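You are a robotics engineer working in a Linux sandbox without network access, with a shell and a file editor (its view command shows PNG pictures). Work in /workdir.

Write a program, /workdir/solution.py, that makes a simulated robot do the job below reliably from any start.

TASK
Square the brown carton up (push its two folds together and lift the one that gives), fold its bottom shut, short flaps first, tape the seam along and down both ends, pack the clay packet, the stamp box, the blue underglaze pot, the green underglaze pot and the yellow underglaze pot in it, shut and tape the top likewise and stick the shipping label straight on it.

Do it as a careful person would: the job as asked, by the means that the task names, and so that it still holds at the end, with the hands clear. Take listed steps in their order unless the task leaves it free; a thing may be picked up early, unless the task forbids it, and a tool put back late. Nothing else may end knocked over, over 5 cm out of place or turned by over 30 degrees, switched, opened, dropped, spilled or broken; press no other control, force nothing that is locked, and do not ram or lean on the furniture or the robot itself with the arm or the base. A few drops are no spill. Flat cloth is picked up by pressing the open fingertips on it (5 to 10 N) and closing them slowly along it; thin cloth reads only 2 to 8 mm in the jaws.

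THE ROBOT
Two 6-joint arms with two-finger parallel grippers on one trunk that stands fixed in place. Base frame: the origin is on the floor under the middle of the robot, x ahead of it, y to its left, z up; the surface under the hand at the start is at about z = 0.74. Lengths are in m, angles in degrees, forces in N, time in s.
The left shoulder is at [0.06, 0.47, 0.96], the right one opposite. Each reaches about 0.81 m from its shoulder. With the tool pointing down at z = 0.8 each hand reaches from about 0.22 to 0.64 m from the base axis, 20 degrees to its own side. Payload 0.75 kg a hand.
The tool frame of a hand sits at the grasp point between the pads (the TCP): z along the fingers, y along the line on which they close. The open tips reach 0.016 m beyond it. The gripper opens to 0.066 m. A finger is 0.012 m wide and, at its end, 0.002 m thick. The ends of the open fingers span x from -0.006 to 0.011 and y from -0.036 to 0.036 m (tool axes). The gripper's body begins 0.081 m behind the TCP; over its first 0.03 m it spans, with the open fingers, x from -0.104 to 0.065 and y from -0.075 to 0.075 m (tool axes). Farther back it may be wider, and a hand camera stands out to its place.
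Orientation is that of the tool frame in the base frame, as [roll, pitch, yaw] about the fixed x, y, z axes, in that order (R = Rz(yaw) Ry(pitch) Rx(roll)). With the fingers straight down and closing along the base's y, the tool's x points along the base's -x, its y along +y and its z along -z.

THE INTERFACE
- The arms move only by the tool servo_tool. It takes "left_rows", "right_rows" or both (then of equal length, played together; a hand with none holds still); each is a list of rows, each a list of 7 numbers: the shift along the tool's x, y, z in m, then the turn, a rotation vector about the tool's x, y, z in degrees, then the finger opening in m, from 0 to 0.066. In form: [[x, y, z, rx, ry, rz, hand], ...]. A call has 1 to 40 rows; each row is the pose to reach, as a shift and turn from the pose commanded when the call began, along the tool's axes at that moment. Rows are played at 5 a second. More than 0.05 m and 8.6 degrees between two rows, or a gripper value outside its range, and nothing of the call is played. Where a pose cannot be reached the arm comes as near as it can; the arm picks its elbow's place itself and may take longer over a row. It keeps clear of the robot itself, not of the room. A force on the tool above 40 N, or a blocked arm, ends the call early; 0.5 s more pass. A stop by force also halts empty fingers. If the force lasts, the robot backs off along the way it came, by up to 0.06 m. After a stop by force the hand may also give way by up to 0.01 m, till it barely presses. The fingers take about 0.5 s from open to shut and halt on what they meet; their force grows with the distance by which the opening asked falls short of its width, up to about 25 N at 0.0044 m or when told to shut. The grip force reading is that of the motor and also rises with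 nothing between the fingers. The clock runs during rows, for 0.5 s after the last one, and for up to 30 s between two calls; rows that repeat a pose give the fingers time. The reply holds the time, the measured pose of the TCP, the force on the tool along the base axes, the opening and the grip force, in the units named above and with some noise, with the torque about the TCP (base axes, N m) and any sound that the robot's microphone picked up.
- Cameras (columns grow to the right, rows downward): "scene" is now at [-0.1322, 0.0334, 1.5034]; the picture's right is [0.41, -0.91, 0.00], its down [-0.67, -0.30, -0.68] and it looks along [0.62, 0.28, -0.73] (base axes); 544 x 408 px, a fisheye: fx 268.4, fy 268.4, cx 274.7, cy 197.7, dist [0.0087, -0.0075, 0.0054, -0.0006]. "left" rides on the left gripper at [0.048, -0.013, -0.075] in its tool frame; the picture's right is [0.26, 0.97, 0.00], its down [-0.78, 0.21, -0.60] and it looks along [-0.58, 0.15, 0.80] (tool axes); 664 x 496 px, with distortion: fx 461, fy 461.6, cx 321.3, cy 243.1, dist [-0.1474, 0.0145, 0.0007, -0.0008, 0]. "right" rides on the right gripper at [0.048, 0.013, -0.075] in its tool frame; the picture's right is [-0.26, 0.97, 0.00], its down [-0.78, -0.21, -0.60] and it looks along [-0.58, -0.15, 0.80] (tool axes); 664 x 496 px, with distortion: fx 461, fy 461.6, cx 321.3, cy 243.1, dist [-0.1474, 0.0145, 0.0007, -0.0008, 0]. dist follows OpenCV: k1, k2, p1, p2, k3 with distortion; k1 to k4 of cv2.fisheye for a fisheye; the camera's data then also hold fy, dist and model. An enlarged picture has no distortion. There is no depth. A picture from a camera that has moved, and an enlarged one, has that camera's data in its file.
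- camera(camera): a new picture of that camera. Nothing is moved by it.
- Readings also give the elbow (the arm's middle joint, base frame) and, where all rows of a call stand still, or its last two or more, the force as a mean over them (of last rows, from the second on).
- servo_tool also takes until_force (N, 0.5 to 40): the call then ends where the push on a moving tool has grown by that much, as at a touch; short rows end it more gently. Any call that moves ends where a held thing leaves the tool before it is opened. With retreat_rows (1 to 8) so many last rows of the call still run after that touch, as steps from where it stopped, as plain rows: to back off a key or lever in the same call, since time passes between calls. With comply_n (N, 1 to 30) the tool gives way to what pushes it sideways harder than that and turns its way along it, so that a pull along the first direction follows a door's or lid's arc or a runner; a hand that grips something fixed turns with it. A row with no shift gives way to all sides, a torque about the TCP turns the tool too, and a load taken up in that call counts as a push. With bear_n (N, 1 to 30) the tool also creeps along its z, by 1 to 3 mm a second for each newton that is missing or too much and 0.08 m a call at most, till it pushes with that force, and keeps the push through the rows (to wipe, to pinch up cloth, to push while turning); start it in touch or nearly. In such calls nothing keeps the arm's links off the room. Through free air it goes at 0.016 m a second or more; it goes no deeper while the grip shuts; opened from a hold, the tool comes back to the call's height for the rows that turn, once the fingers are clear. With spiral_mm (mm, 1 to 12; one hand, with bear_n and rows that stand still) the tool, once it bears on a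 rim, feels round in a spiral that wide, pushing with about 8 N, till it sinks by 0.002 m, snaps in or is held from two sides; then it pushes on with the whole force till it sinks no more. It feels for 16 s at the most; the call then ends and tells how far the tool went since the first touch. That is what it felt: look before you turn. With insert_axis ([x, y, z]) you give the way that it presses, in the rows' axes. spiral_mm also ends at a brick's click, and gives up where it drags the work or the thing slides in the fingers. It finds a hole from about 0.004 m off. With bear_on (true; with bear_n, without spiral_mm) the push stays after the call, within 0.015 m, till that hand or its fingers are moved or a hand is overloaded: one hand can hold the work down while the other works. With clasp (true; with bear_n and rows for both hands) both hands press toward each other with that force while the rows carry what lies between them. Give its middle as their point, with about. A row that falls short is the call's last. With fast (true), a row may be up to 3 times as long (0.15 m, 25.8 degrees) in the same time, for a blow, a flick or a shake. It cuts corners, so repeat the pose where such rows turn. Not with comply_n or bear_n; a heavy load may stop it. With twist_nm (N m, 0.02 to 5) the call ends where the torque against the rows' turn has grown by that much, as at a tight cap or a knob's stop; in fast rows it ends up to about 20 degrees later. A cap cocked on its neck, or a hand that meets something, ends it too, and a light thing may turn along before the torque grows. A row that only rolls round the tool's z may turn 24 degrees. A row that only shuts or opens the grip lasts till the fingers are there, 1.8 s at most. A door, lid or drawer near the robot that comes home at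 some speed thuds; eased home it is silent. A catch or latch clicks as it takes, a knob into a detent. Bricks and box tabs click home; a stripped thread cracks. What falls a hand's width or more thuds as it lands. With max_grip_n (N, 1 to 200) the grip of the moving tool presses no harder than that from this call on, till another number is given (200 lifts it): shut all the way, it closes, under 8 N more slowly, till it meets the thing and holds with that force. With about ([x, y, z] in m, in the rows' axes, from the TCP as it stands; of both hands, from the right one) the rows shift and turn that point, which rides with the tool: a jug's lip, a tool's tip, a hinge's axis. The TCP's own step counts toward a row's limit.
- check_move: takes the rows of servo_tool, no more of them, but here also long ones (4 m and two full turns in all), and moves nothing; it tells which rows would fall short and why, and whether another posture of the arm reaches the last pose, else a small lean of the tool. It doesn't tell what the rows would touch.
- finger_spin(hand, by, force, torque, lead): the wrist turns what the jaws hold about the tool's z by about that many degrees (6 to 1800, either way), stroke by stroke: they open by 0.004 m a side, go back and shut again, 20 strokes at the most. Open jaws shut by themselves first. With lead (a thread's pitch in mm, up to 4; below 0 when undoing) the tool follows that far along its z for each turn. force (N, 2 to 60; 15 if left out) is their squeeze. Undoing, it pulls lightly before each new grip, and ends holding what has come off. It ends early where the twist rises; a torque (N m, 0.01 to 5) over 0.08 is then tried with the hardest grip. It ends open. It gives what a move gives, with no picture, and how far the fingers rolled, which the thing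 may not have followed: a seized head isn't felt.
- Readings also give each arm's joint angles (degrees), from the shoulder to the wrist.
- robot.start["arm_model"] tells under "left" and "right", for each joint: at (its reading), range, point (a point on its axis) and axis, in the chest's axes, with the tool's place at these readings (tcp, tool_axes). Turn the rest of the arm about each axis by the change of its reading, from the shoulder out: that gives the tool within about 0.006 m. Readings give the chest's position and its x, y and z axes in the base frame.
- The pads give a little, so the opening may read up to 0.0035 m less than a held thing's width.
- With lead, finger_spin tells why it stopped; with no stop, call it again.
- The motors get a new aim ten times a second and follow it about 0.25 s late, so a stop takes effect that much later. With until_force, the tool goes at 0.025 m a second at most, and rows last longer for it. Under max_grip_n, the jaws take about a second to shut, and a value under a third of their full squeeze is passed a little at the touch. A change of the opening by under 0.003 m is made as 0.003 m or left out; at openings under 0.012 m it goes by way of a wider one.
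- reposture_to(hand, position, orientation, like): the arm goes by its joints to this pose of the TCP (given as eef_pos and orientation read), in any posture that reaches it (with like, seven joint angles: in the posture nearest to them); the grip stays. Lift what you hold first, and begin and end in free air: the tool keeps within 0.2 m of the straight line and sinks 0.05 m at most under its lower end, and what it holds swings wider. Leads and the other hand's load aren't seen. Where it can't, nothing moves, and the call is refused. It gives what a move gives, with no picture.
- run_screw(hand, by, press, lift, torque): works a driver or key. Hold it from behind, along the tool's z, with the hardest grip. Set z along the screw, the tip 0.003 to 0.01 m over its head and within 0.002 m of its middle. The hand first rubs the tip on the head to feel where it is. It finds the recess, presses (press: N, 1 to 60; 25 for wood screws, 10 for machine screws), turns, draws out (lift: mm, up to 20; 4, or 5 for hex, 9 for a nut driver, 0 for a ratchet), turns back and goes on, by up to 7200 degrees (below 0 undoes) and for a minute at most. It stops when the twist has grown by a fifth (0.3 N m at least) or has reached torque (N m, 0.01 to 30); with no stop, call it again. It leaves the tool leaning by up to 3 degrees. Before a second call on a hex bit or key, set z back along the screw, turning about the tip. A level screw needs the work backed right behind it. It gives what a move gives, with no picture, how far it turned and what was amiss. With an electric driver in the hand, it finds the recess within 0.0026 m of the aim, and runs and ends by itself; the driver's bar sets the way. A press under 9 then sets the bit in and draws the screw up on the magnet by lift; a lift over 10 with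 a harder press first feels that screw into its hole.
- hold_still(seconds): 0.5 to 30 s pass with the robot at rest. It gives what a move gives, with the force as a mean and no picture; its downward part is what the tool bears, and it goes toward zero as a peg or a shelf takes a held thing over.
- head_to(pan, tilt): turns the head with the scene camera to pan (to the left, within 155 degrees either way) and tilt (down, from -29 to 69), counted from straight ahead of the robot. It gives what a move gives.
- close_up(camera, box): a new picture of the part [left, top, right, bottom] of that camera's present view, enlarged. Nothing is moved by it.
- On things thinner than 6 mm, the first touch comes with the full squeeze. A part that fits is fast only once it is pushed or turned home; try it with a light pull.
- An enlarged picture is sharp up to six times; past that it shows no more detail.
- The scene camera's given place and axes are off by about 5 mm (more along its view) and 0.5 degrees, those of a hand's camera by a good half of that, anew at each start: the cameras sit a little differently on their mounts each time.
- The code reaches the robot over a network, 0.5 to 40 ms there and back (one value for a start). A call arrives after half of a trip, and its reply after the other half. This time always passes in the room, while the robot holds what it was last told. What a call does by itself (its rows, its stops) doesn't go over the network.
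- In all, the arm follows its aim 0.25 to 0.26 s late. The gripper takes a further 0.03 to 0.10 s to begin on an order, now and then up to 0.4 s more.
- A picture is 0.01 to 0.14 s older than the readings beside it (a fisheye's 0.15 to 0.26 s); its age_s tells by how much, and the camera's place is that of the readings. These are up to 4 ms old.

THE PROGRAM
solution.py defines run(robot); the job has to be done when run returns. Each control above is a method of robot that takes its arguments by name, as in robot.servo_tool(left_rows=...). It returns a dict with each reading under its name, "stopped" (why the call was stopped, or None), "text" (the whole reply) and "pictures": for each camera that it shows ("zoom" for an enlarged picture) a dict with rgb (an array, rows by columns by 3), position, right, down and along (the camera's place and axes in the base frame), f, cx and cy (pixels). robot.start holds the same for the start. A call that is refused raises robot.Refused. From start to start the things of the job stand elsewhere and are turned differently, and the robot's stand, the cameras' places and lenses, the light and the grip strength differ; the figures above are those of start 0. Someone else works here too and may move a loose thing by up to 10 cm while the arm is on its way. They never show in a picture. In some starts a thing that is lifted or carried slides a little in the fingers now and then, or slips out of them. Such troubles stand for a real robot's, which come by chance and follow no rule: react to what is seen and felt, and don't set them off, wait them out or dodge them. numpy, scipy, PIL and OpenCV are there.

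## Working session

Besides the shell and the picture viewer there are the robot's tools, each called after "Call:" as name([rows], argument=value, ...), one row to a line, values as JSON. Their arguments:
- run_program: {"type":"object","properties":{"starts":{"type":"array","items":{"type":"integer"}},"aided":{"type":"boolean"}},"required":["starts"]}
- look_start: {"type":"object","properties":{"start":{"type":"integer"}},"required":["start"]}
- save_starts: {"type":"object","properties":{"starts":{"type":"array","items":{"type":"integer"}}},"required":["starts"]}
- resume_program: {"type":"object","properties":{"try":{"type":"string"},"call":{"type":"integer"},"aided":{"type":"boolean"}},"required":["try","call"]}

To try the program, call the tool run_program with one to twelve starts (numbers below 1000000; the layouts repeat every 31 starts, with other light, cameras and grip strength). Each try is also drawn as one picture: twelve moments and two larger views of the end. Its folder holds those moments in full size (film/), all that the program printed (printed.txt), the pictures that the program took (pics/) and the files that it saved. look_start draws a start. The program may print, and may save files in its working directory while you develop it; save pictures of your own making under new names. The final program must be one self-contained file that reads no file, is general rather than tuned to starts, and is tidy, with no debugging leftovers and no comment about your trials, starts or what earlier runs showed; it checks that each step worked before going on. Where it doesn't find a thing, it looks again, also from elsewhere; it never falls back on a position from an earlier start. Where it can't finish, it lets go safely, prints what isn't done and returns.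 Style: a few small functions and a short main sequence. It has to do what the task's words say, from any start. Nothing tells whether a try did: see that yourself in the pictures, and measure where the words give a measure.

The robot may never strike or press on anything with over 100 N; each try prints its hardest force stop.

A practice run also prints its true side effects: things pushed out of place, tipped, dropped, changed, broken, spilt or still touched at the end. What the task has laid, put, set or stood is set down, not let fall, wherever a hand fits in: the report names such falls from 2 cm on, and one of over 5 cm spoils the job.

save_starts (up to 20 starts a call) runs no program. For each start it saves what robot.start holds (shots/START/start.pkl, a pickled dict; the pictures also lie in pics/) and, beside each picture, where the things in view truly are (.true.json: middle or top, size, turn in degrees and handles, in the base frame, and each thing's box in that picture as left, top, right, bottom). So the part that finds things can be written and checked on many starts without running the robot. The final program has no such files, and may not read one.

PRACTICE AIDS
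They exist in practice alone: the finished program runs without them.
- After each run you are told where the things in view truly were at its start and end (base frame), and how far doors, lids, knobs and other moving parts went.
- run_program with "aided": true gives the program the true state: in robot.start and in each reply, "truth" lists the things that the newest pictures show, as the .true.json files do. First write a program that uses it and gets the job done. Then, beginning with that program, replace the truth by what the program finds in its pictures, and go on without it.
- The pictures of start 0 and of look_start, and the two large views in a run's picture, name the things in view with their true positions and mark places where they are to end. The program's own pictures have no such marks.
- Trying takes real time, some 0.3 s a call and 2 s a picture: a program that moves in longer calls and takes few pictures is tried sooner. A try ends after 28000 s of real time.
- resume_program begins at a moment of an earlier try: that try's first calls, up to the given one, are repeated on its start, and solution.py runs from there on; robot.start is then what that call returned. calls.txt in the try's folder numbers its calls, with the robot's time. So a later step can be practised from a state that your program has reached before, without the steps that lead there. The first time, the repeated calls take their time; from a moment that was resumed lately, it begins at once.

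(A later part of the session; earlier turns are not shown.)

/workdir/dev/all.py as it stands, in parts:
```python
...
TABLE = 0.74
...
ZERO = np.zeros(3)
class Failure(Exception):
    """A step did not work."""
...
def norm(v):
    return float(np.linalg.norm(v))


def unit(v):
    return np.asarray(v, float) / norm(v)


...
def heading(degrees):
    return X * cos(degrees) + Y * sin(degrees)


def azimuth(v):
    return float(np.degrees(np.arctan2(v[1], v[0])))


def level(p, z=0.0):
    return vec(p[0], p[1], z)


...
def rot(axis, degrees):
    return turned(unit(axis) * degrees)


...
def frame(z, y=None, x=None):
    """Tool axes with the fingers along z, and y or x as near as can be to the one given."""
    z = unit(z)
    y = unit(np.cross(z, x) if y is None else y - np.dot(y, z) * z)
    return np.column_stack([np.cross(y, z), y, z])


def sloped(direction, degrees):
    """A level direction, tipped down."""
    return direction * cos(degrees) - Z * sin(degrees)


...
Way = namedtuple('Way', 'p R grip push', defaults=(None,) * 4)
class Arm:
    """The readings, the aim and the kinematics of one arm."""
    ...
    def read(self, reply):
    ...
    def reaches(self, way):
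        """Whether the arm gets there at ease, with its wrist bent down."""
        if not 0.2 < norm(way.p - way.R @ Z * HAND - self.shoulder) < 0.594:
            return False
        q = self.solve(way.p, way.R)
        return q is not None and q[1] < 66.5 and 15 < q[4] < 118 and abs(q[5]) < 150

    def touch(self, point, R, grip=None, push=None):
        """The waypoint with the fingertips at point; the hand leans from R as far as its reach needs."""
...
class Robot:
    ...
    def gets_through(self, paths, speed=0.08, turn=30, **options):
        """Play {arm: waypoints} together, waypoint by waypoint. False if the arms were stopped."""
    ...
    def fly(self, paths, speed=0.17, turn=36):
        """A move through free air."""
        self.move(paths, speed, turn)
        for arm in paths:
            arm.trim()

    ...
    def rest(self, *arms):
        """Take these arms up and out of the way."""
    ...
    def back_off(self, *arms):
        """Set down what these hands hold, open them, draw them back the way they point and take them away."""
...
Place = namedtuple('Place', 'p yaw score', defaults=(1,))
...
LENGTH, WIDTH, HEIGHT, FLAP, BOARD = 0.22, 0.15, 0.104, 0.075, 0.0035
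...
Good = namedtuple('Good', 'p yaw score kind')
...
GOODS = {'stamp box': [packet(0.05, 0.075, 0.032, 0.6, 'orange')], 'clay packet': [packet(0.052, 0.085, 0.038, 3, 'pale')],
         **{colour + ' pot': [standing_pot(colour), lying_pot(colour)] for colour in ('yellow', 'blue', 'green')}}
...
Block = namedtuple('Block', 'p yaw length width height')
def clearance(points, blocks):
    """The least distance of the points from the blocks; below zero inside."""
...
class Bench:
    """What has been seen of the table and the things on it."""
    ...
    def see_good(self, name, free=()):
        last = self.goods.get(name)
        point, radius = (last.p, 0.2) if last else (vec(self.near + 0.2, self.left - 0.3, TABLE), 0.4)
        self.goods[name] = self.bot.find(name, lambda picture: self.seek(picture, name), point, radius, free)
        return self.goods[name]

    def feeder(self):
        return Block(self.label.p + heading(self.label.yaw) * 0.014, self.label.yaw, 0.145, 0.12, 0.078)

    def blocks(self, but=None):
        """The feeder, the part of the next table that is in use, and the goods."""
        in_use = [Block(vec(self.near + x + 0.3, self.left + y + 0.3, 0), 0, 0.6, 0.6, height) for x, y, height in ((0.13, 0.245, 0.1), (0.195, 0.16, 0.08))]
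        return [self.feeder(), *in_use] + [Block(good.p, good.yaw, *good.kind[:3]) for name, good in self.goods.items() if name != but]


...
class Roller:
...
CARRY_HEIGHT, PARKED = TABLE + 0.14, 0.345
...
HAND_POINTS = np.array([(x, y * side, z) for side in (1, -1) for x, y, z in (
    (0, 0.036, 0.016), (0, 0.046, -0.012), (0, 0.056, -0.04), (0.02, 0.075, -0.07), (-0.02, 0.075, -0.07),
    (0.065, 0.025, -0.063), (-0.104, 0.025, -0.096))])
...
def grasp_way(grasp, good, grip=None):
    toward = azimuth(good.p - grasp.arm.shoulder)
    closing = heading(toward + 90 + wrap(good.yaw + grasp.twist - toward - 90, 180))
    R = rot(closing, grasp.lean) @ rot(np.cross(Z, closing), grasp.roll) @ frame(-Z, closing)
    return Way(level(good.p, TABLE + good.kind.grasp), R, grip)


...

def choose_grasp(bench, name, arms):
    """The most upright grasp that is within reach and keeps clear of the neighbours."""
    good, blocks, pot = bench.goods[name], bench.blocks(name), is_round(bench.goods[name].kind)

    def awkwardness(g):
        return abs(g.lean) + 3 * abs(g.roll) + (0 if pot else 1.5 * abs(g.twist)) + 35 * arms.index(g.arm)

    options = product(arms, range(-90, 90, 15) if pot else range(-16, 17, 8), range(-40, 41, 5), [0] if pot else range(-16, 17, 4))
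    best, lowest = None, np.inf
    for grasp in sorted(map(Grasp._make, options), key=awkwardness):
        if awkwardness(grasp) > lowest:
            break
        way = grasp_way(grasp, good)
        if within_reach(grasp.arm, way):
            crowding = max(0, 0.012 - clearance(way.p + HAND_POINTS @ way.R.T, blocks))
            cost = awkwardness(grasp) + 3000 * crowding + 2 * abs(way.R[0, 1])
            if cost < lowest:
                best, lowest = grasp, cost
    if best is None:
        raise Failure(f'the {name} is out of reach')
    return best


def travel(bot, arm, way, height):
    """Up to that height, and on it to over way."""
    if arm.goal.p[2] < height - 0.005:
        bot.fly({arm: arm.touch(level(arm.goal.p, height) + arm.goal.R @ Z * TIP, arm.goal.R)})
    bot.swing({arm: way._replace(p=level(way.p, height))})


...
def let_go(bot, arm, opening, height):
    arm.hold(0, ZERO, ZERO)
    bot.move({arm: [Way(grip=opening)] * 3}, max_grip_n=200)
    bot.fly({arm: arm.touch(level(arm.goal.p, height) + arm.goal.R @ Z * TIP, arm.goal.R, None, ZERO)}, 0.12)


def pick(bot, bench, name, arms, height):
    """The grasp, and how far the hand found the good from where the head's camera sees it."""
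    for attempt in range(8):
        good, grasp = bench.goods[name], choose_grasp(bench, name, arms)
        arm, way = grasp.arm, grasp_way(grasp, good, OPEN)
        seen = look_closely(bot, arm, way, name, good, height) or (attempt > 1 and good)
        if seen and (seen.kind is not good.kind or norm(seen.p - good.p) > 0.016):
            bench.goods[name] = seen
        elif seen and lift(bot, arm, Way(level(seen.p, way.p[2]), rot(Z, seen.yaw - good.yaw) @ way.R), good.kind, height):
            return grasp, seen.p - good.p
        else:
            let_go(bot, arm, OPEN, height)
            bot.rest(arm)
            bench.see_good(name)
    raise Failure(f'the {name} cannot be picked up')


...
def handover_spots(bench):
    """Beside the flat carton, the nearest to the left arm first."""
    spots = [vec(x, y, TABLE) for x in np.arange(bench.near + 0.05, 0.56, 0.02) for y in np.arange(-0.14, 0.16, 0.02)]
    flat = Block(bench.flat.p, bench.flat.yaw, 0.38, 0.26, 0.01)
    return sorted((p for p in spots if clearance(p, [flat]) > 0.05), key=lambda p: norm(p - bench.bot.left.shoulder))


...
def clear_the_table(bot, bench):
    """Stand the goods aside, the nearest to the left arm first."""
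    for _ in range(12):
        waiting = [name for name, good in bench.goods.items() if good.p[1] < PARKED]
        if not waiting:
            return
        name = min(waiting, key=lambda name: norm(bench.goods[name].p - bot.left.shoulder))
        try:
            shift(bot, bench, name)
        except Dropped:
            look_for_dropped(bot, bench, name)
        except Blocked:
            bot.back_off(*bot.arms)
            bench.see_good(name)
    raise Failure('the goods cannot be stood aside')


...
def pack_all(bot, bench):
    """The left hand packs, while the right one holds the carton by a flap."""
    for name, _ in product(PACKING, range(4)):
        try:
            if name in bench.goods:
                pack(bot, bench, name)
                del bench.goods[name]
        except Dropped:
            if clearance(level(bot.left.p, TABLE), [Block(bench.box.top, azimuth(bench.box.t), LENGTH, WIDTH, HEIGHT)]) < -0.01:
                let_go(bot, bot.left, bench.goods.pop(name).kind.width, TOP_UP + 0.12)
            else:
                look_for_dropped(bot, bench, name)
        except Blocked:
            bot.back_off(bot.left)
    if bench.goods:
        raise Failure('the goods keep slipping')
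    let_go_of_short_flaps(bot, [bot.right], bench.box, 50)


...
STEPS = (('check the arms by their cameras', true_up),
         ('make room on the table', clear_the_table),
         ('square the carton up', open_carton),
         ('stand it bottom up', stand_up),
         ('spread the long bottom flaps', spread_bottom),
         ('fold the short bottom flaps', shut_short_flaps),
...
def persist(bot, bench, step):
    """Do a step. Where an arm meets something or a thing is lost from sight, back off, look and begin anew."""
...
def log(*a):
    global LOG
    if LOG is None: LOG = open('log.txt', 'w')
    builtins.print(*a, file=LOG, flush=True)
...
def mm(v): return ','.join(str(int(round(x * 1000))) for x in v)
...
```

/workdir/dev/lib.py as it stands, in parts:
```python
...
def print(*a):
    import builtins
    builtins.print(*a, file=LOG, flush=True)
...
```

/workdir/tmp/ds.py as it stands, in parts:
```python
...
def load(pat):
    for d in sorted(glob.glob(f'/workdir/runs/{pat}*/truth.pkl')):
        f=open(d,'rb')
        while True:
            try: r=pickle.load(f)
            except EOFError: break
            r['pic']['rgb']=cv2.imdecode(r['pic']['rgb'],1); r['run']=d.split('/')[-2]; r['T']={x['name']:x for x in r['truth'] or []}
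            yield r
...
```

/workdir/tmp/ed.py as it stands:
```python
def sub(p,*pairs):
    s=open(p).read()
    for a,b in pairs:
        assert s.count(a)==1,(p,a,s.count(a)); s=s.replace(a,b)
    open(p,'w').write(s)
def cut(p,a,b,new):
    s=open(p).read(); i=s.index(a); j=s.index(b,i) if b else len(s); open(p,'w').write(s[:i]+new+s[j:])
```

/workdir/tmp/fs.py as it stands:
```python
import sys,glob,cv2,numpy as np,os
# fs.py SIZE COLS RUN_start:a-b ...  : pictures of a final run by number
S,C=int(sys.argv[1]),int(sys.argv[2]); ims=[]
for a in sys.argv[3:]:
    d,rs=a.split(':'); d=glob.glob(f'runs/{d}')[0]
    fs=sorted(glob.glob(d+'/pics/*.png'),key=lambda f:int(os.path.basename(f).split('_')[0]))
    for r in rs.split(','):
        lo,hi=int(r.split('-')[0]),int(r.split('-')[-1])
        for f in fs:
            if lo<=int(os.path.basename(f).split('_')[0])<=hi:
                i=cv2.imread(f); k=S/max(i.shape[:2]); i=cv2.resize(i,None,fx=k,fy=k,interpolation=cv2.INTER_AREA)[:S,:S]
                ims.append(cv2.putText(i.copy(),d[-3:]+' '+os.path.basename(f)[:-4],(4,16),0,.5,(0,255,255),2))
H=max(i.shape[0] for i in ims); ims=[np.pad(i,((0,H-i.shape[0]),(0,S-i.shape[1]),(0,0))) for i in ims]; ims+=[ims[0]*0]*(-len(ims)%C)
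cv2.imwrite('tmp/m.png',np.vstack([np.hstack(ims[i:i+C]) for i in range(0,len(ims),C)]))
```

View /workdir/tmp/m.png

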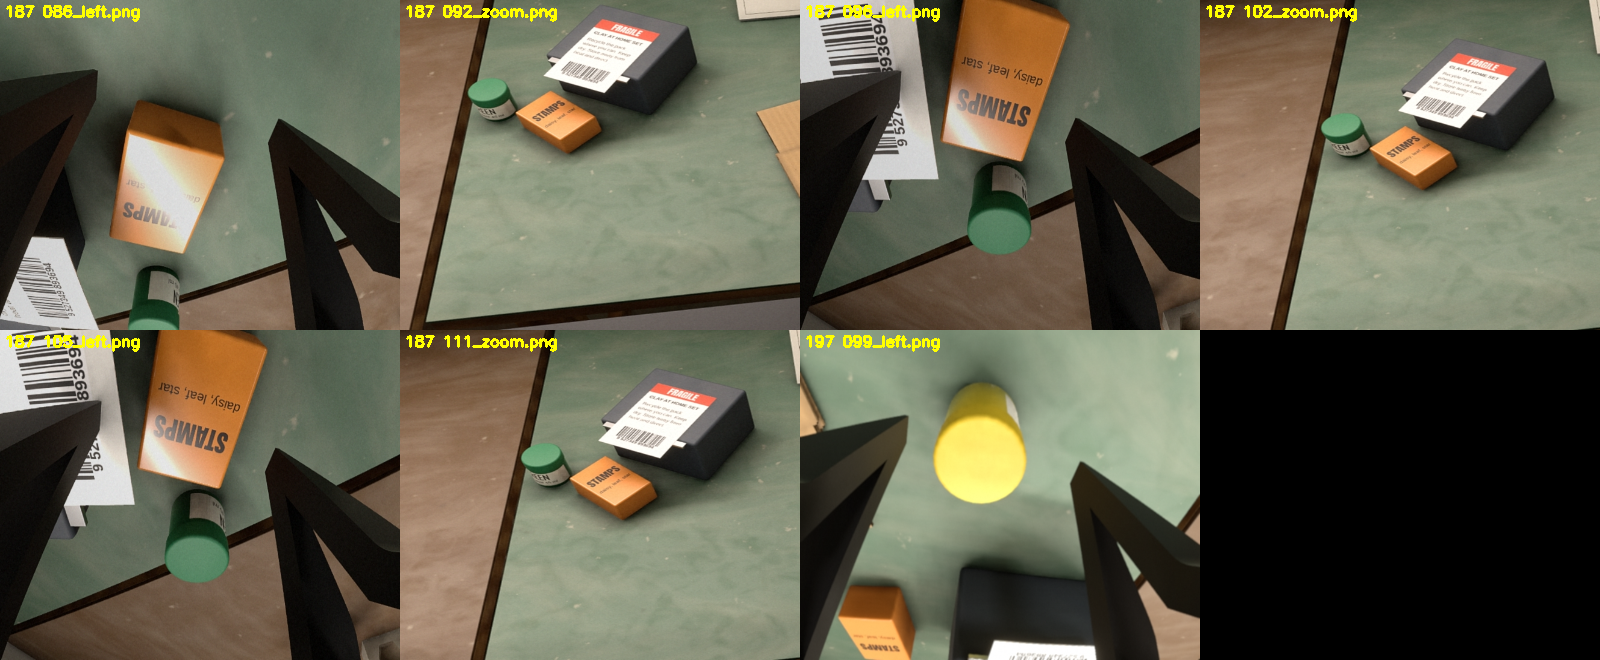

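```bash
cd /workdir && sed -n '/^def drag_gun/,/^def turn_gun_over/p' dev/p4_tape.py; grep -n "def reaches" -A16 dev/p0_base.py; grep -n "def gets_through" -A10 dev/p0_base.py; grep -n "def fly" -A12 dev/p0_base.py; grep -n "def back_off" -A16 dev/p0_base.py; sed -n '/^class Bench/,/def see_tube/p' dev/p1_sight.py; sed -n 1,8p dev/p5_items.py; sed -n '/^def clearance/,/^$/p' dev/p1_sight.py; cat dev/b.sh dev/f.sh; ls shots | wc -l
```

```text
def drag_gun(bot, gun, shift):
    """Draw the gun along the table with the fingertips on its roll. The hand leans away from the wall."""
    right, axes = bot.right, frame(sloped(-Y, 52), x=Z)
    middle = (GUN_MIDDLE - HANDLE) * (1, -1, 1) if gun.on_its_back else GUN_MIDDLE
    spot = level(gun.p + rot(Z, gun.yaw) @ middle, TABLE + 0.057)
    bot.swing({right: right.touch(spot + Y * 0.03 + Z * 0.1, axes, 0.03)})
    bot.gets_through({right: [right.touch(spot + Z * 0.004, axes), right.touch(spot, axes, None, -Z * 9),
                              right.touch(spot + shift, axes, None, unit(shift) * 5 - Z * 9), Way(push=ZERO)]}, 0.05)


def take_gun(bot, bench):
    """Lift the gun. One that lies by the wall, out of reach or on its back is first put right."""
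    right, home = bot.right, bench.gun_home
    for _ in range(8):
        gun = bench.gun
        place, shift = tipping_place(right, gun), (home.p - gun.p) * (Y if gun.on_its_back else X + Y)
        log('   gun', mm(gun.p), round(gun.yaw), gun.on_its_back)
        with suppress(Dropped):
            if shift[1] > 0.025 or not (place or gun.on_its_back):
                drag_gun(bot, gun, shift)
            elif gun.on_its_back:
                turn_gun_over(bot, gun, home)
            elif try_gun(bot, gun, place):
                bot.move({bot.left: Way()})  # a stop of one arm also takes the other's push away
                return bot.swing({right: gun_aloft(bench.box)})
        let_go(bot, right, 0.056, TABLE + 0.16)
        bot.rest(right)
        bench.see_gun()
    raise Failure('the tape gun cannot be picked up')


def stand_gun_on_nose(bot, place):
    """A gun that has swung down between the fingers meets the table early; it is tipped back and brought again."""
    right = bot.right
    for _ in range(3):
        bot.swing({right: raised(place)})
        if bot.gets_through({right: on_its_nose(*place[:2], PIVOT, 0, -Z * 2)}, 0.06, until_force=18):
            return
        height = right.p[2] - TABLE
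        arc = [(heading(place.yaw) * sin(a) + Z * (1 - cos(a))) * height * 0.8 for a in (15, 30, 45, 55)]
        bot.move({right: [Way(right.p - back, right.R, 0, -Z * 3) for back in arc]}, 0.06)
        bot.move({right: Way(right.goal.p + Z * 0.06, push=ZERO)})


def put_gun_back(bot, bench, home):
    right, place = bot.right, tipping_place(bot.right, home)
    bot.fly({right: gun_aloft(bench.box)})
    stand_gun_on_nose(bot, place)
    right.hold(0, ZERO, ZERO)
    bot.move({right: [on_its_nose(*place[:2], tilt, 0, -Z * 2) for tilt in (PIVOT, PIVOT, PIVOT, 24, 12, 0, 0)]
              + [on_its_nose(home.p, place.yaw, 0, 0, ZERO)]}, 0.06, max_grip_n=12)
    bot.move({right: [Way(grip=0.05)] * 3}, max_grip_n=200)
    bot.fly({right: right.touch(right.goal.p + Z * 0.12, right.goal.R)})
    bot.rest(right)
    bench.see_gun()
    log('   back', mm(bench.gun.p - home.p), round(bench.gun.yaw - home.yaw))


class Roller:
    """Steers the gun's roller in the carton's axes: along the seam, across it and up."""

    def __init__(self, bot, box):
        self.bot, self.arm, self.top = bot, bot.right, box.top
        self.axes = np.column_stack([box.t, box.s, Z])
        self.held, self.aim, self.aside = GUN_GRIP, ZERO, 0.0
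        self.miss = Z * (box.top[2] - BOTTOM_UP) * 0.045  # the arm sags the more, the lower it reaches
        self.swivel(-7)

    def way(self, along, up, pitch, ahead=0, down=0):
        """The handle is raised by pitch. Where the arm's reach needs it, the gun leans or is less pitched."""
        t, s, _ = self.axes.T
        self.aim, push = self.top + self.axes @ (along, self.aside, up), t * ahead - Z * down
        for ease in np.linspace(0, 1, 60):
            angle = np.interp(ease, (0.2, 1), (pitch, 80))
            lean = np.interp(pitch, (30, 45, 60, 110), (12, 9, 3, 0)) + min(6, 30 * ease)
            axes = frame(-s, x=-t * cos(angle) - Z * sin(angle)) @ rot(Y, lean)
            soft = axes @ unit(np.cross(Z, ROLLER))
            way = with_gun(ROLLER, self.aim - self.axes @ self.miss + soft * (soft @ push) * GIVE, axes, 0, push, self.held)
            if norm(way.p - way.R @ Z * HAND - self.arm.shoulder) < 0.592:
                break
        return way

    def go(self, *poses, speed=0.045):
        """What is heard on the way: tape that comes off the roll rips, and snaps where it parts."""
        self.bot.heard = []
        for pose in poses:
            if not self.bot.gets_through({self.arm: [self.way(*pose)]}, speed):
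                raise Astray('the tape gun is stuck')
            rep(self.bot, Box(self.top, *self.axes.T[:2]), mm(pose[:2]) + ' ' + ii(pose[2:]))
        return self.bot.heard

    def hangs(self, held):
        self.held, self.arm.lever = held, held.R.T @ (ROLLER - held.p)

    def swivel(self, degrees):
        """Take the gun to have turned between the fingers."""
        self.hangs(self.held._replace(R=rot(Y, degrees) @ self.held.R))

    def gun_axes(self):
        return self.arm.R @ self.held.R.T

    def hangs_well(self):
        """Bring the gun over the far edge, and measure how it hangs from the hand."""
        arm = self.arm
        self.bot.fly({arm: self.way(-0.11, 0.05, 110)}, 0.1)
        axes = self.gun_axes()
        origin = arm.p - axes @ self.held.p
        seen = find_held_gun(self.bot.zoom(origin + axes @ X * 0.11, 0.135), origin, axes, self.held.p)
        if seen:
            origin, axes = seen
            self.hangs(Way(axes.T @ (arm.p - origin), axes.T @ arm.R))
            log(self.bot.n, 'seen', mm((origin + axes @ ROLLER - self.top) @ self.axes), 'held', mm(self.held.p - GUN_GRIP.p), ii(rotvec(GUN_GRIP.R @ self.held.R.T)))
        return bool(seen)

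    def seen_off(self, finder, up=0.0):
        """How far the roller is seen to be from its aim; zero where it is hidden."""
        shift = finder(self.bot.zoom(self.aim, 0.13), self.aim + Z * up, self.gun_axes())
        log(self.bot.n, 'seen', shift is not None and mm((self.aim + shift - self.top) @ self.axes), 'miss', mm(self.miss))
        return ZERO if shift is None else shift @ self.axes

    def sunk(self):
        """How much lower than expected the roller has found the carton."""
        arm = self.arm
        return (arm.goal.p - arm.p + (arm.goal.R - arm.R) @ arm.lever)[2]

    def land(self):
        """Hop over the far edge and bear on the top; higher and farther in, if the roller goes down beside it."""
        sounds = []
        for along, hop in ((-0.094, 0.03), (-0.086, 0.039), (-0.078, 0.048)):
            sounds += self.go((-0.12, hop + 0.008, 116), (along, hop, 108))
            ahead, across, _ = self.seen_off(roller_shift, -0.009)
            self.swivel(-0.9 * np.degrees(across / ROLLER[0]))
            sounds += self.go(*[(along + np.clip(-ahead - 0.008, 0, 0.014), *pose) for pose in ((hop - 0.002, 107), (ROLLER_RADIUS, 103, 1, 9))])
            log('   sunk', round(self.sunk(), 4))
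            if self.sunk() < 0.009:
                return sounds
        raise Astray('the roller misses the top')

    def follow(self, along, pitch, share=0.0):
        """Roll on along the top. The height felt, the way off the seam and that share of the lag are made up for."""
        sounds = self.go((along, ROLLER_RADIUS, pitch, 1, 9))
        off = self.seen_off(roller_shift) + Z * self.sunk()
        if off[2] > 0.015 or off[0] < -0.035:
            raise Astray('the roller has caught')
        self.miss = self.miss + off * (share, 0, 0.7)
        self.swivel(-0.7 * np.degrees(off[1] / ROLLER[0]))
        return sounds


def roll_up_far_end(roller):
    roller.bot.fly({roller.arm: roller.way(-0.11, 0.05, 110)}, 0.05)
    roller.go((-0.155, 0.04, 115), (-0.15, -0.042, 134), speed=0.1)
    roller.go((-0.126, -0.042, 134), (-0.125, -0.032, 134, 9))
    return roller.go((-0.125, 0.008, 130, 8))


def roll_along_seam(roller, left):
    """The left hand lets go of the flaps once the tape holds them, and then presses the carton to the table."""
    bot, top, (t, s, _) = roller.bot, roller.top, roller.axes.T
    slant, spot = frame(sloped(rot(Z, -54) @ -t, 48), x=-Z), top - t * 0.03 + s * 0.03
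    sounds = roller.go((-0.125, 0.014, 124, 1)) + roller.land()
    sounds += roller.follow(-0.075, 99) + roller.follow(-0.05, 93) + roller.follow(-0.015, 84)
    away = [Way(left.goal.p + Z * 0.03 + t * 0.02), Way(left.goal.p + Z * 0.05 + t * 0.06 + s * 0.12)]
    bot.fly({left: [Way(push=ZERO), *away, left.touch(top + s * 0.16 + Z * 0.05, slant, 0)]})
    roller.aside = 0.003
    sounds += roller.follow(0.02, 76, 0.5) + roller.follow(0.055, 68, 0.9)
    sounds += roller.go((0.1, ROLLER_RADIUS, 61, 1, 8), (0.104, 0.014, 60, 0, 1), (0.11, 0.024, 50), (0.112, 0.022, 30))
    roller.miss = roller.miss + np.clip(roller.seen_off(hub_shift), (-0.03, 0, 0), (0.005, 0, 0))
    roller.aside = 0.009
    bot.fly({left: left.touch(spot + Z * 0.04, slant)})
    bot.move({left: [left.touch(spot + Z * 0.003, slant, 0, -Z * 7), Way(push=t * 2.5 - Z * 11)]}, 0.04)
    return sounds


def roll_down_near_end(roller):
    """What is heard till the roller has run down the wall. The blade then parts the tape."""
    sounds = roller.go((0.109, 0.02, 29), (0.109, ROLLER_RADIUS, 28, 0, 4), (0.124, ROLLER_RADIUS, 26, 0, 4),
                       (0.132, -0.017, 17), (0.128, -0.02, 14), (0.126, -0.022, 14, -6), (0.126, -0.038, 19, -6))
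    roller.go((0.126, -0.053, 23, -6), (0.126, -0.05, 45, -6), (0.126, -0.05, 60, -4))
    roller.go((0.17, -0.04, 60), (0.17, 0.07, 75), speed=0.1)
    return sounds


def roll_tape(roller):
    """One strip from end to end. True if it was heard to come off the roll from the start, and in one piece."""
    bot, (left, right) = roller.bot, roller.bot.arms
    try:
        start = roll_up_far_end(roller)
        if 'rip' not in start:
            raise Astray('the tape has not taken hold')
        whole = 'snap' not in start + roll_along_seam(roller, left) + roll_down_near_end(roller)
    except Astray:
        log('   again', sys.exc_info()[1])
        drawn = right.p - roller.gun_axes() @ X * 0.04
        bot.move({right: [Way(right.p, right.R, 0, ZERO), Way(drawn), right.touch(drawn + Z * 0.08, right.R)]}, 0.06)
        whole = False
    drawn = left.goal.p - left.goal.R @ Z * 0.025
    bot.fly({left: [Way(push=ZERO), Way(drawn), Way(grip=0.05), Way(drawn + Z * 0.07 + Y * 0.12)]}, 0.1)
    log('   strip', whole)
    return whole


def stroke(bot, bench):
    """One stroke of the gun over the flaps that the left hand holds shut. True if it went well."""
    box = bench.box._replace(top=bench.box.top + Z * BOARD)
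    for _ in range(3):
        try:
            take_gun(bot, bench)
            roller = Roller(bot, box)
            if roller.hangs_well():
                return roll_tape(roller)
        finally:
            if bot.right.weight and bot.right.width > 0.015:
                put_gun_back(bot, bench, bench.gun_home)
    raise Failure('the tape gun does not stay in the hand')


def tape(bot, bench):
    """The gun's home is where it lay or where someone has moved it to, within easy reach; not where it has fallen."""
    last, gun = bench.gun, bench.see_gun()
    home = gun if last and norm(last.p - gun.p) > 0.025 else bench.gun_home
    out = level(home.p - bot.right.shoulder)
    bench.gun_home = home._replace(p=home.p - unit(out) * max(0, norm(out) - 0.56))
    try:
        return stroke(bot, bench)
    except Dropped:
        bench.gun = None
        let_go(bot, bot.right, OPEN, BOTTOM_UP + 0.15)
        raise Blocked('the tape gun slips out of the hand') from None


def is_taped(bot, box):
    """Whether the long flaps lie shut under tape that runs down both ends. The hand's camera looks at the far one."""
    picture = bot.zoom(box.top, 0.16)
    if min(box.flaps[::2]) < 78 or not tape_runs_along(picture, box) or not tape_runs_down(picture, box, box.t):
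        return False
    right, axes = bot.right, frame(sloped(box.t, 80), x=-box.t)
    bot.swing({right: right.touch(box.top - box.t * 0.21 + Z * 0.03, axes, OPEN, ZERO)})
    return tape_runs_down(bot.picture(right), box, -box.t)


def seal(bot, bench):
    """Shut the long flaps and tape them, till a whole strip holds them."""
    for strips in range(1, 5):
        slide_to(bot, bench, bench.station(bench.box.top[2]))
        shut_long_flaps(bot, bench)
        whole, box = tape(bot, bench), bench.see_box(90, 90)
        if (whole or strips > 2) and is_taped(bot, box):
            return
    raise Failure('the tape does not hold')
208:    def reaches(self, way):
209-        """Whether the arm gets there at ease, with its wrist bent down."""
210-        if not 0.2 < norm(way.p - way.R @ Z * HAND - self.shoulder) < 0.594:
211-            return False
212-        q = self.solve(way.p, way.R)
213-        return q is not None and q[1] < 66.5 and 15 < q[4] < 118 and abs(q[5]) < 150
214-
215-    def touch(self, point, R, grip=None, push=None):
216-        """The waypoint with the fingertips at point; the hand leans from R as far as its reach needs."""
217-        axis = np.cross(R @ Z, point - self.shoulder)
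218-        for lean in range(45):
219-            leant = rot(axis, lean) @ R
220-            wrist = point - leant @ Z * (HAND + TIP) - self.shoulder
221-            if norm(wrist) < REACH + min(0, 0.15 * (wrist[2] + 0.03)):
222-                break
223-        return Way(point - leant @ Z * TIP, leant, grip, push)
224-
251:    def gets_through(self, paths, speed=0.08, turn=30, **options):
252-        """Play {arm: waypoints} together, waypoint by waypoint. False if the arms were stopped."""
253-        paths = {arm: [path] if isinstance(path, Way) else list(path) for arm, path in paths.items()}
254-        steps, last = [], {arm: arm.goal for arm in paths}
255-        for i in range(max(map(len, paths.values()))):
256-            ends = {arm: Way(*(old if new is None else new for new, old in zip(path[min(i, len(path) - 1)], last[arm])))
257-                    for arm, path in paths.items()}
258-            seconds = max(max(norm(ends[a].p - last[a].p) / speed, norm(rotvec(ends[a].R @ last[a].R.T)) / turn,
259-                              norm(ends[a].push - last[a].push) / 15) for a in paths)
260-            count = max(1, int(np.ceil(seconds * 5 - 1e-6)))
261-            steps += [{a: between(last[a], ends[a], (k + 1) / count) for a in paths} for k in range(count)]
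302:    def fly(self, paths, speed=0.17, turn=36):
303-        """A move through free air."""
304-        self.move(paths, speed, turn)
305-        for arm in paths:
306-            arm.trim()
307-
308-    def flip_wrist(self, arm, q):
309-        """Rows can stall where the wrist is straight, so the robot goes to the angles q by its own joints."""
310-        readings = q - arm.errors[:6]
311-        p, R = arm.chain(readings)[:2]
312-        orientation, like = Rotation.from_matrix(R).as_euler('xyz', degrees=True), np.insert(readings, 2, 0)
313-        with suppress(self.api.Refused):
314-            reply = self.call('reposture_to', hand=arm.side, position=p.tolist(), orientation=orientation.tolist(), like=like.tolist())
366:    def back_off(self, *arms):
367-        """Set down what these hands hold, open them, draw them back the way they point and take them away."""
368-        for arm in arms:
369-            if arm.weight:
370-                arm.hold(0, ZERO, ZERO)
371-                self.gets_through({arm: Way(level(arm.p, TABLE + 0.03), arm.R, None, ZERO)}, 0.04, until_force=14)
372-        self.gets_through({arm: [Way(arm.p, arm.R, min(OPEN, arm.width + 0.025), ZERO)] * 4 + [arm.touch(arm.tip() - arm.R @ Z * 0.06 + Z * 0.02, arm.R)]
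373-                           for arm in arms}, 0.06, max_grip_n=200)
374-        self.rest(*arms)
375-
376-    def find(self, name, finder, point, radius, free=()):
377-        """What finder makes of a picture round point; failing that, with the free arms away and the head turned."""
378-        for attempt in range(3):
379-            if attempt:
380-                if free:
381-                    self.rest(*free)
382-                self.look(-8 + 12 * (-1) ** attempt, 52 + 2 * attempt)
class Bench:
    """What has been seen of the table and the things on it."""

    def __init__(self, bot):
        self.bot, self.goods, self.tube, self.box = bot, {}, None, None
        bot.rest(*bot.arms)
        bot.look()
        self.near, self.left = find_table(bot.scene)
        self.see_label()
        self.gun_home = self.see_gun()
        self.see_flat()

    def see_label(self):
        self.label = self.bot.find('label', find_label, vec(self.near + 0.33, self.left - 0.18, LABEL_LEVEL), 0.22, [self.bot.left])
        return self.label

    def see_gun(self):
        self.gun = self.bot.find('tape gun', find_gun, vec(self.near + 0.23, self.left - 0.84, TABLE), 0.3, [self.bot.right])
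        return self.gun

    def see_flat(self):
        self.flat = self.bot.find('carton', lambda picture: find_flat(picture, self.near, self.left),
                                  vec(self.near + 0.19, self.left - 0.5, TABLE), 0.38, self.bot.arms)
        return self.flat

    def see_tube(self, spread):


# ---------------------------------------------------------------- the goods

CARRY_HEIGHT, PARKED = TABLE + 0.14, 0.345

# The way of each just over the carton's floor (along the seam, across it); it pushes the one before to the end wall.
# The flat goods lie at the ends, so that the short flaps have room to fold in.
def clearance(points, blocks):
    """The least distance of the points from the blocks; below zero inside."""
    least = 1
    for block in blocks:
        local = (np.reshape(points, (-1, 3)) - level(block.p, TABLE)) @ rot(Z, block.yaw)
        q = abs(local) - (block.length / 2, block.width / 2, block.height)
        least = min(least, np.min(np.linalg.norm(np.maximum(q, 0), axis=1) + np.minimum(q.max(axis=1), 0)))
    return least

#!/bin/bash
# b.sh NAME [RUN:CALL ...]   (the state that matches the resumed readings is picked)
cd /workdir; n=$1; shift; cat dev/p?_*.py dev/dbg.py > dev/all.py; cat dev/all.py dev/$n.py > solution.py
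if [ -n "$1" ]; then python3 - "$@" <<'PY'
import sys,glob,pickle
out=[]
for a in sys.argv[1:]:
    r,c=a.split(':'); d=sorted(glob.glob(f'/workdir/runs/{r}*'))[0]
    f=open(d+'/state.pkl','rb'); st=[]
    while True:
        try: st.append(pickle.load(f))
        except EOFError: break
    out.append([x for x in st if x['n']==int(c)][-1]); print(d,c,out[-1]['mem'].get('step'))
open('/workdir/solution.py','a').write(f'\nRESUME = {pickle.dumps(out)!r}\n')
PY
fi
python3 -m py_compile solution.py
#!/bin/bash
# f.sh LAST|- [FIRST|-] [RUN:CALL ...] : build the full sequence; LAST '=' runs only the resumed step
cd /workdir; l=$1; f=$2; shift; shift; dev/b.sh full "$@"; printf "\nFIRST='%s'; LAST='%s'\n" "${f/-/}" "${l/-/}" >> solution.py
151
```

```bash
cd /workdir && cat > tmp/e.py <<'E'
exec(open('tmp/ed.py').read())
sub('dev/p5_items.py',
('''def choose_grasp(bench, name, arms):
    """The most upright grasp that is within reach and keeps clear of the neighbours."""''',
'''def room_for(way, blocks):
    return clearance(way.p + HAND_POINTS @ way.R.T, blocks)


def choose_grasp(bench, name, arms):
    """The most upright grasp that is within reach and keeps clear of the neighbours, or None."""'''),
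('''            crowding = max(0, 0.012 - clearance(way.p + HAND_POINTS @ way.R.T, blocks))
            cost = awkwardness(grasp) + 3000 * crowding + 2 * abs(way.R[0, 1])
            if cost < lowest:
                best, lowest = grasp, cost
    if best is None:
        raise Failure(f'the {name} is out of reach')
    return best
''','''            room = room_for(way, blocks)
            cost = awkwardness(grasp) + 3000 * max(0, 0.012 - room) + 2 * abs(way.R[0, 1])
            if cost < lowest and room > LEAST_ROOM:
                best, lowest = grasp, cost
    return best
'''),
('CARRY_HEIGHT, PARKED = TABLE + 0.14, 0.345','CARRY_HEIGHT, PARKED, LEAST_ROOM = TABLE + 0.14, 0.345, -0.002'),
('''def pick(bot, bench, name, arms, height):
    """The grasp, and how far the hand found the good from where the head's camera sees it."""
    for attempt in range(8):
        good, grasp = bench.goods[name], choose_grasp(bench, name, arms)
''','''def way_out(bench, name, arm):
    """A free way along the table to where a good has room round it and is within easy reach."""
    good, blocks = bench.goods[name], bench.blocks(name)
    foot = good.p + np.array(list(product((-0.5, 0, 0.5), (-0.5, 0, 0.5), [0]))) * good.kind[:3] @ rot(Z, -good.yaw)

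    def merit(shift):
        end = good.p + shift
        jam = max(0, 0.005 - clearance([foot + shift / 2, foot + shift], blocks + [bench.carton()]))
        astray = max(0, norm(level(end - arm.shoulder)) - 0.62) + 2 * max(0, bench.near + 0.06 - end[0])
        return min(0.07, clearance(end, blocks)) - 4 * jam - astray - 0.2 * norm(shift)
    return max((heading(angle) * length for angle in range(0, 360, 15) for length in (0.03, 0.05, 0.07)), key=merit)


def drag_good(bot, bench, name, arms, height):
    """Draw a good that cannot be grasped where it is into the open, with the fingertips on its top."""
    good, blocks = bench.goods[name], bench.blocks(name)
    arm = min(arms, key=lambda arm: norm(good.p - arm.shoulder))
    shift, slant = way_out(bench, name, arm), frame(sloped(unit(level(good.p - arm.shoulder)), 75), x=-Z)
    top = level(good.p, TABLE + good.kind.height)
    ways = (arm.touch(top, slant @ rot(Z, spin), 0) for spin in (0, 30, -30, 60, -60, 90, -90))
    way = max(ways, key=lambda way: min(0.012, room_for(way, blocks), room_for(way._replace(p=way.p + shift), blocks)))
    log('   drag', name, arm.side, mm(good.p), mm(shift), round(room_for(way, blocks), 3))
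    travel(bot, arm, way, height)
    bot.fly({arm: Way(way.p + Z * 0.025)}, 0.1)
    bot.gets_through({arm: [Way(way.p + Z * 0.004), Way(way.p, push=-Z * 5),
                            Way(way.p + shift, push=unit(shift) * 3 - Z * 5), Way(push=ZERO)]}, 0.04)
    let_go(bot, arm, 0, height)
    bot.rest(arm)
    bench.see_good(name)
    log('   dragged', mm(bench.goods[name].p - good.p), round(bench.goods[name].yaw - good.yaw), bench.goods[name].kind.height)


def pick(bot, bench, name, arms, height):
    """The grasp, and how far the hand found the good from where the head's camera sees it."""
    for attempt in range(10):
        good, grasp = bench.goods[name], choose_grasp(bench, name, arms)
        if not grasp or attempt == 5:
            drag_good(bot, bench, name, arms, height)
            continue
'''),
('''    flat = Block(bench.flat.p, bench.flat.yaw, 0.38, 0.26, 0.01)
    return sorted((p for p in spots if clearance(p, [flat]) > 0.05)''','''    return sorted((p for p in spots if clearance(p, [bench.carton()]) > 0.05)'''),
('''            bot.back_off(*bot.arms)
            bench.see_good(name)
''','''            bot.back_off(*bot.arms)
            bench.see_good(name)
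            drag_good(bot, bench, name, bot.arms, CARRY_HEIGHT)
'''),
("clearance(level(bot.left.p, TABLE), [Block(bench.box.top, azimuth(bench.box.t), LENGTH, WIDTH, HEIGHT)])","clearance(level(bot.left.p, TABLE), [bench.carton()])"))
sub('dev/p1_sight.py',('''    def blocks(self, but=None):''','''    def carton(self):
        if self.box:
            return Block(self.box.top, azimuth(self.box.t), LENGTH, WIDTH, HEIGHT)
        return Block(self.flat.p, self.flat.yaw, 0.38, 0.26, 0.01)

    def blocks(self, but=None):'''))
E
python3 tmp/e.py; grep -n "choose_grasp\|[^_]pick(" dev/p*.py; cat dev/p?_*.py dev/dbg.py > dev/all.py; cp dev/old/final_r174.py solution.py
cat > tmp/sv.py <<'E'
import sys,glob,os,time; sys.path.insert(0,'dev'); import all as A; from all import *
A.log=lambda *a: None
def benches():
    seen=set()
    for f in sorted(glob.glob('runs/1[45]*/state.pkl')):
        k=int(f.split('start')[1].split('/')[0])%31
        if k in seen: continue
        with open(f,'rb') as h:
            try:
                while True:
                    st=pickle.load(h)
                    if st['bench'] and len(st['bench']['goods'])==5: break
            except Exception: continue
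        if st['n']>70 or 'gun_home' not in st['bench']: continue
        seen.add(k); b=Bench.__new__(Bench); B=st['bench']
        b.__dict__.update(near=B['near'],left=B['left'],label=Place(*B['label']),flat=Place(*B['flat']),box=None,tube=None,goods={n:Good(*p[:3],GOODS[n][0]) for n,p in B['goods'].items()})
        arms=[]
        for s in ('left','right'):
            a=Arm.__new__(Arm); a.__dict__.update(st[s]); arms.append(a)
        yield k,b,arms
if __name__=='__main__':
    A.LEAST_ROOM=-1; out=[]
    for k,b,arms in benches():
        for n in sorted(b.goods,key=lambda n:norm(b.goods[n].p-arms[0].shoulder)):
            g=choose_grasp(b,n,arms); out.append((round(room_for(grasp_way(g,b.goods[n]),b.blocks(n))*1000) if g else -99,k,n,round(min(norm(level(b.goods[n].p-a.shoulder)) for a in arms),3))); del b.goods[n]
    print(len(out),sorted(out)[:14]); print(sorted(o[3] for o in out)[-10:])
E
timeout 300 python3 tmp/sv.py
```

```text
dev/p5_items.py:39:def choose_grasp(bench, name, arms):
dev/p5_items.py:134:def pick(bot, bench, name, arms, height):
dev/p5_items.py:137:        good, grasp = bench.goods[name], choose_grasp(bench, name, arms)
dev/p5_items.py:200:    grasp, _ = pick(bot, bench, name, bot.arms, CARRY_HEIGHT)
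dev/p5_items.py:250:    _, offset = pick(bot, bench, name, [left], height)
135 [(-6, 11, 'stamp box', 0.679), (1, 2, 'clay packet', 0.509), (4, 30, 'stamp box', 0.546), (7, 10, 'stamp box', 0.397), (9, 30, 'yellow pot', 0.641), (11, 16, 'clay packet', 0.518), (13, 0, 'stamp box', 0.632), (13, 10, 'blue pot', 0.492), (15, 4, 'blue pot', 0.392), (15, 19, 'green pot', 0.346), (16, 1, 'stamp box', 0.485), (17, 6, 'green pot', 0.48), (17, 11, 'clay packet', 0.443), (18, 6, 'blue pot', 0.42)]
[0.612, 0.612, 0.632, 0.632, 0.639, 0.639, 0.641, 0.661, 0.679, 0.689]
```

```bash
cd /workdir && cat > tmp/sv2.py <<'E'
import sys; sys.path.insert(0,'tmp'); from sv import *
rng=np.random.default_rng(int(sys.argv[1])); N=0; res=[]; t0=time.time()
Bs=list(benches())
while time.time()-t0<100:
    k,b,arms=Bs[rng.integers(len(Bs))]; order=sorted(b.goods,key=lambda n:norm(b.goods[n].p-arms[0].shoulder)); i=rng.integers(5); n=order[i]; keep=dict(b.goods)
    for m in order[:i]: del b.goods[m]
    g=b.goods[n]; g=g._replace(p=g.p+heading(rng.uniform(0,360))*rng.uniform(.05,.1)); b.goods[n]=g
    foot=g.p+np.array(list(product((-.5,0,.5),(-.5,0,.5),[0])))*g.kind[:3]@rot(Z,-g.yaw)+Z*.004
    f=b.feeder(); body=f._replace(p=f.p+heading(f.yaw)*.012,length=.12)
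    if clearance(foot,[body]+b.blocks(n)[1:]+[b.carton()])>.005 and foot[:,0].min()>b.near and g.p[1]<b.left:
        N+=1; steps=[]
        for _ in range(4):
            if choose_grasp(b,n,arms): break
            g=b.goods[n]; blocks=b.blocks(n); arm=min(arms,key=lambda a:norm(g.p-a.shoulder)); sh=way_out(b,n,arm)
            slant=frame(sloped(unit(level(g.p-arm.shoulder)),75),x=-Z); top=level(g.p,TABLE+g.kind.height)
            way=max((arm.touch(top,slant@rot(Z,s),0) for s in (0,30,-30,60,-60,90,-90)),key=lambda w:min(.012,room_for(w,blocks),room_for(w._replace(p=w.p+sh),blocks)))
            steps.append((round(norm(level(g.p-arm.shoulder)),2),mm(sh[:2]),round(room_for(way,blocks)*1000),int(arm.reaches(way)),int(arm.reaches(way._replace(p=way.p+sh))),round(np.degrees(np.arcsin(-way.R[2,2])))))
            b.goods[n]=g._replace(p=g.p+sh)
        else: steps.append('UNSOLVED')
        if steps: res.append((k,n,steps))
    b.goods=keep
print(N,len(res),'multi',sum(len(r[2])>1 for r in res),'pots',sum('pot' in r[1] for r in res))
for r in res:
    s=r[2][0]
    if len(r[2])>1 or s[2]<0 or not s[3] or not s[4] or 'pot' in r[1]: print(r)
E
(timeout 300 python3 tmp/sv2.py 1 > tmp/o1.txt &  timeout 300 python3 tmp/sv2.py 2 > tmp/o2.txt; wait); head -20 tmp/o1.txt | cut -c1-200; head -1 tmp/o2.txt; grep -c UNSOLVED tmp/o?.txt; python3 tmp/fs.py 330 4 174_start197:113-118
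```

```text
8868 154 multi 10 pots 44
(1, 'yellow pot', [(0.75, '-49,-49', 60, 0, 0, 35)])
(11, 'stamp box', [(0.73, '-68,18', 3, 1, 0, 45)])
(11, 'stamp box', [(0.73, '-68,18', 1, 1, 0, 45)])
(1, 'yellow pot', [(0.75, '-61,-35', 97, 1, 0, 38)])
(30, 'yellow pot', [(0.69, '-70,0', 9, 1, 1, 60)])
(17, 'stamp box', [(0.72, '-49,-49', 60, 1, 0, 49)])
(18, 'stamp box', [(0.73, '-61,-35', 95, 1, 0, 47)])
(18, 'stamp box', [(0.76, '-61,-35', 78, 0, 0, 31)])
(18, 'stamp box', [(0.74, '-61,-35', 55, 1, 0, 40)])
(1, 'yellow pot', [(0.73, '-49,-49', 70, 1, 0, 44)])
(1, 'yellow pot', [(0.73, '-61,-35', 96, 1, 0, 46)])
(11, 'stamp box', [(0.74, '-61,35', 5, 1, 0, 42)])
(11, 'stamp box', [(0.75, '-18,-68', 117, 0, 0, 36)])
(11, 'stamp box', [(0.74, '-68,18', 9, 1, 0, 42)])
(18, 'blue pot', [(0.63, '-68,18', -1, 1, 1, 75)])
(11, 'stamp box', [(0.76, '-49,-49', 108, 0, 0, 31)])
(18, 'stamp box', [(0.73, '-61,-35', 130, 1, 0, 43)])
(1, 'yellow pot', [(0.75, '-61,-35', 111, 0, 0, 34)])
(11, 'stamp box', [(0.74, '-70,0', -11, 0, 0, 38), (0.69, '-70,0', -5, 1, 1, 60)])
8700 189 multi 20 pots 55
tmp/o1.txt:0
tmp/o2.txt:0
```

View /workdir/tmp/m.png

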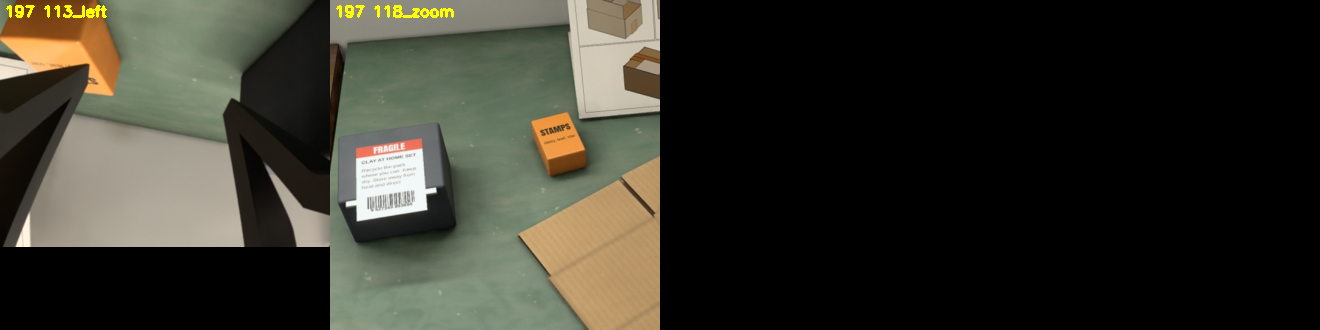

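```bash
cd /workdir && cat > tmp/e.py <<'E'
exec(open('tmp/ed.py').read())
cut('dev/p5_items.py','    ways = (arm.touch(top, slant','    let_go(bot, arm, 0, height)','''    strokes = ([arm.touch(point, slant @ rot(Z, spin), 0) for point in (top, top + shift)] for spin in (0, 30, -30, 60, -60, 90, -90))
    start, end = max(strokes, key=lambda ways: min(0.012, *(room_for(way, blocks) for way in ways)))
    log('   drag', name, arm.side, mm(good.p), mm(shift), round(room_for(start, blocks), 3))
    travel(bot, arm, start, height)
    bot.fly({arm: Way(start.p + Z * 0.025)}, 0.1)
    bot.gets_through({arm: [Way(start.p + Z * 0.004), Way(start.p, push=-Z * 5), end._replace(push=unit(shift) * 3 - Z * 5), Way(push=ZERO)]}, 0.04)
''')
E
python3 tmp/e.py; cat dev/full.py
```

```text
NAMES='cal clear open stand spread short long flip flare pack back short2 long2 label'.split()
def main(b):
    b.quiet=True; B=b.bench=b.bench or Bench(b); b.mem['step']=b.mem.get('step','cal').replace('bring','spread')
    if B.box and B.box.flaps is None: B.box=B.box._replace(flaps=np.zeros(4))
    for i in range(NAMES.index(FIRST or b.mem['step']),NAMES.index(b.mem['step'] if LAST=='=' else LAST or NAMES[-1])+1):
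        b.mem['step']=NAMES[i]; log('##',NAMES[i],b.n); persist(b,B,STEPS[i][1])
```

```bash
cd /workdir && cat > dev/e175.py <<'E'
def main(b):
    b.quiet=True; B=b.bench=Bench(b); b.mem['step']='cal'; persist(b,B,STEPS[0][1]); b.mem['step']='clear'; log('##',b.n)
    p=B.goods['stamp box'].p[:2]
    if min(norm(p-q) for q in ((.437,.167),(.604,.064)))>.015:
        for n in list(B.goods):
            drag_good(b,B,n,b.arms,CARRY_HEIGHT)
    persist(b,B,STEPS[1][1]); log('done',b.n)
E
dev/b.sh e175
```

```text
(no output)
```

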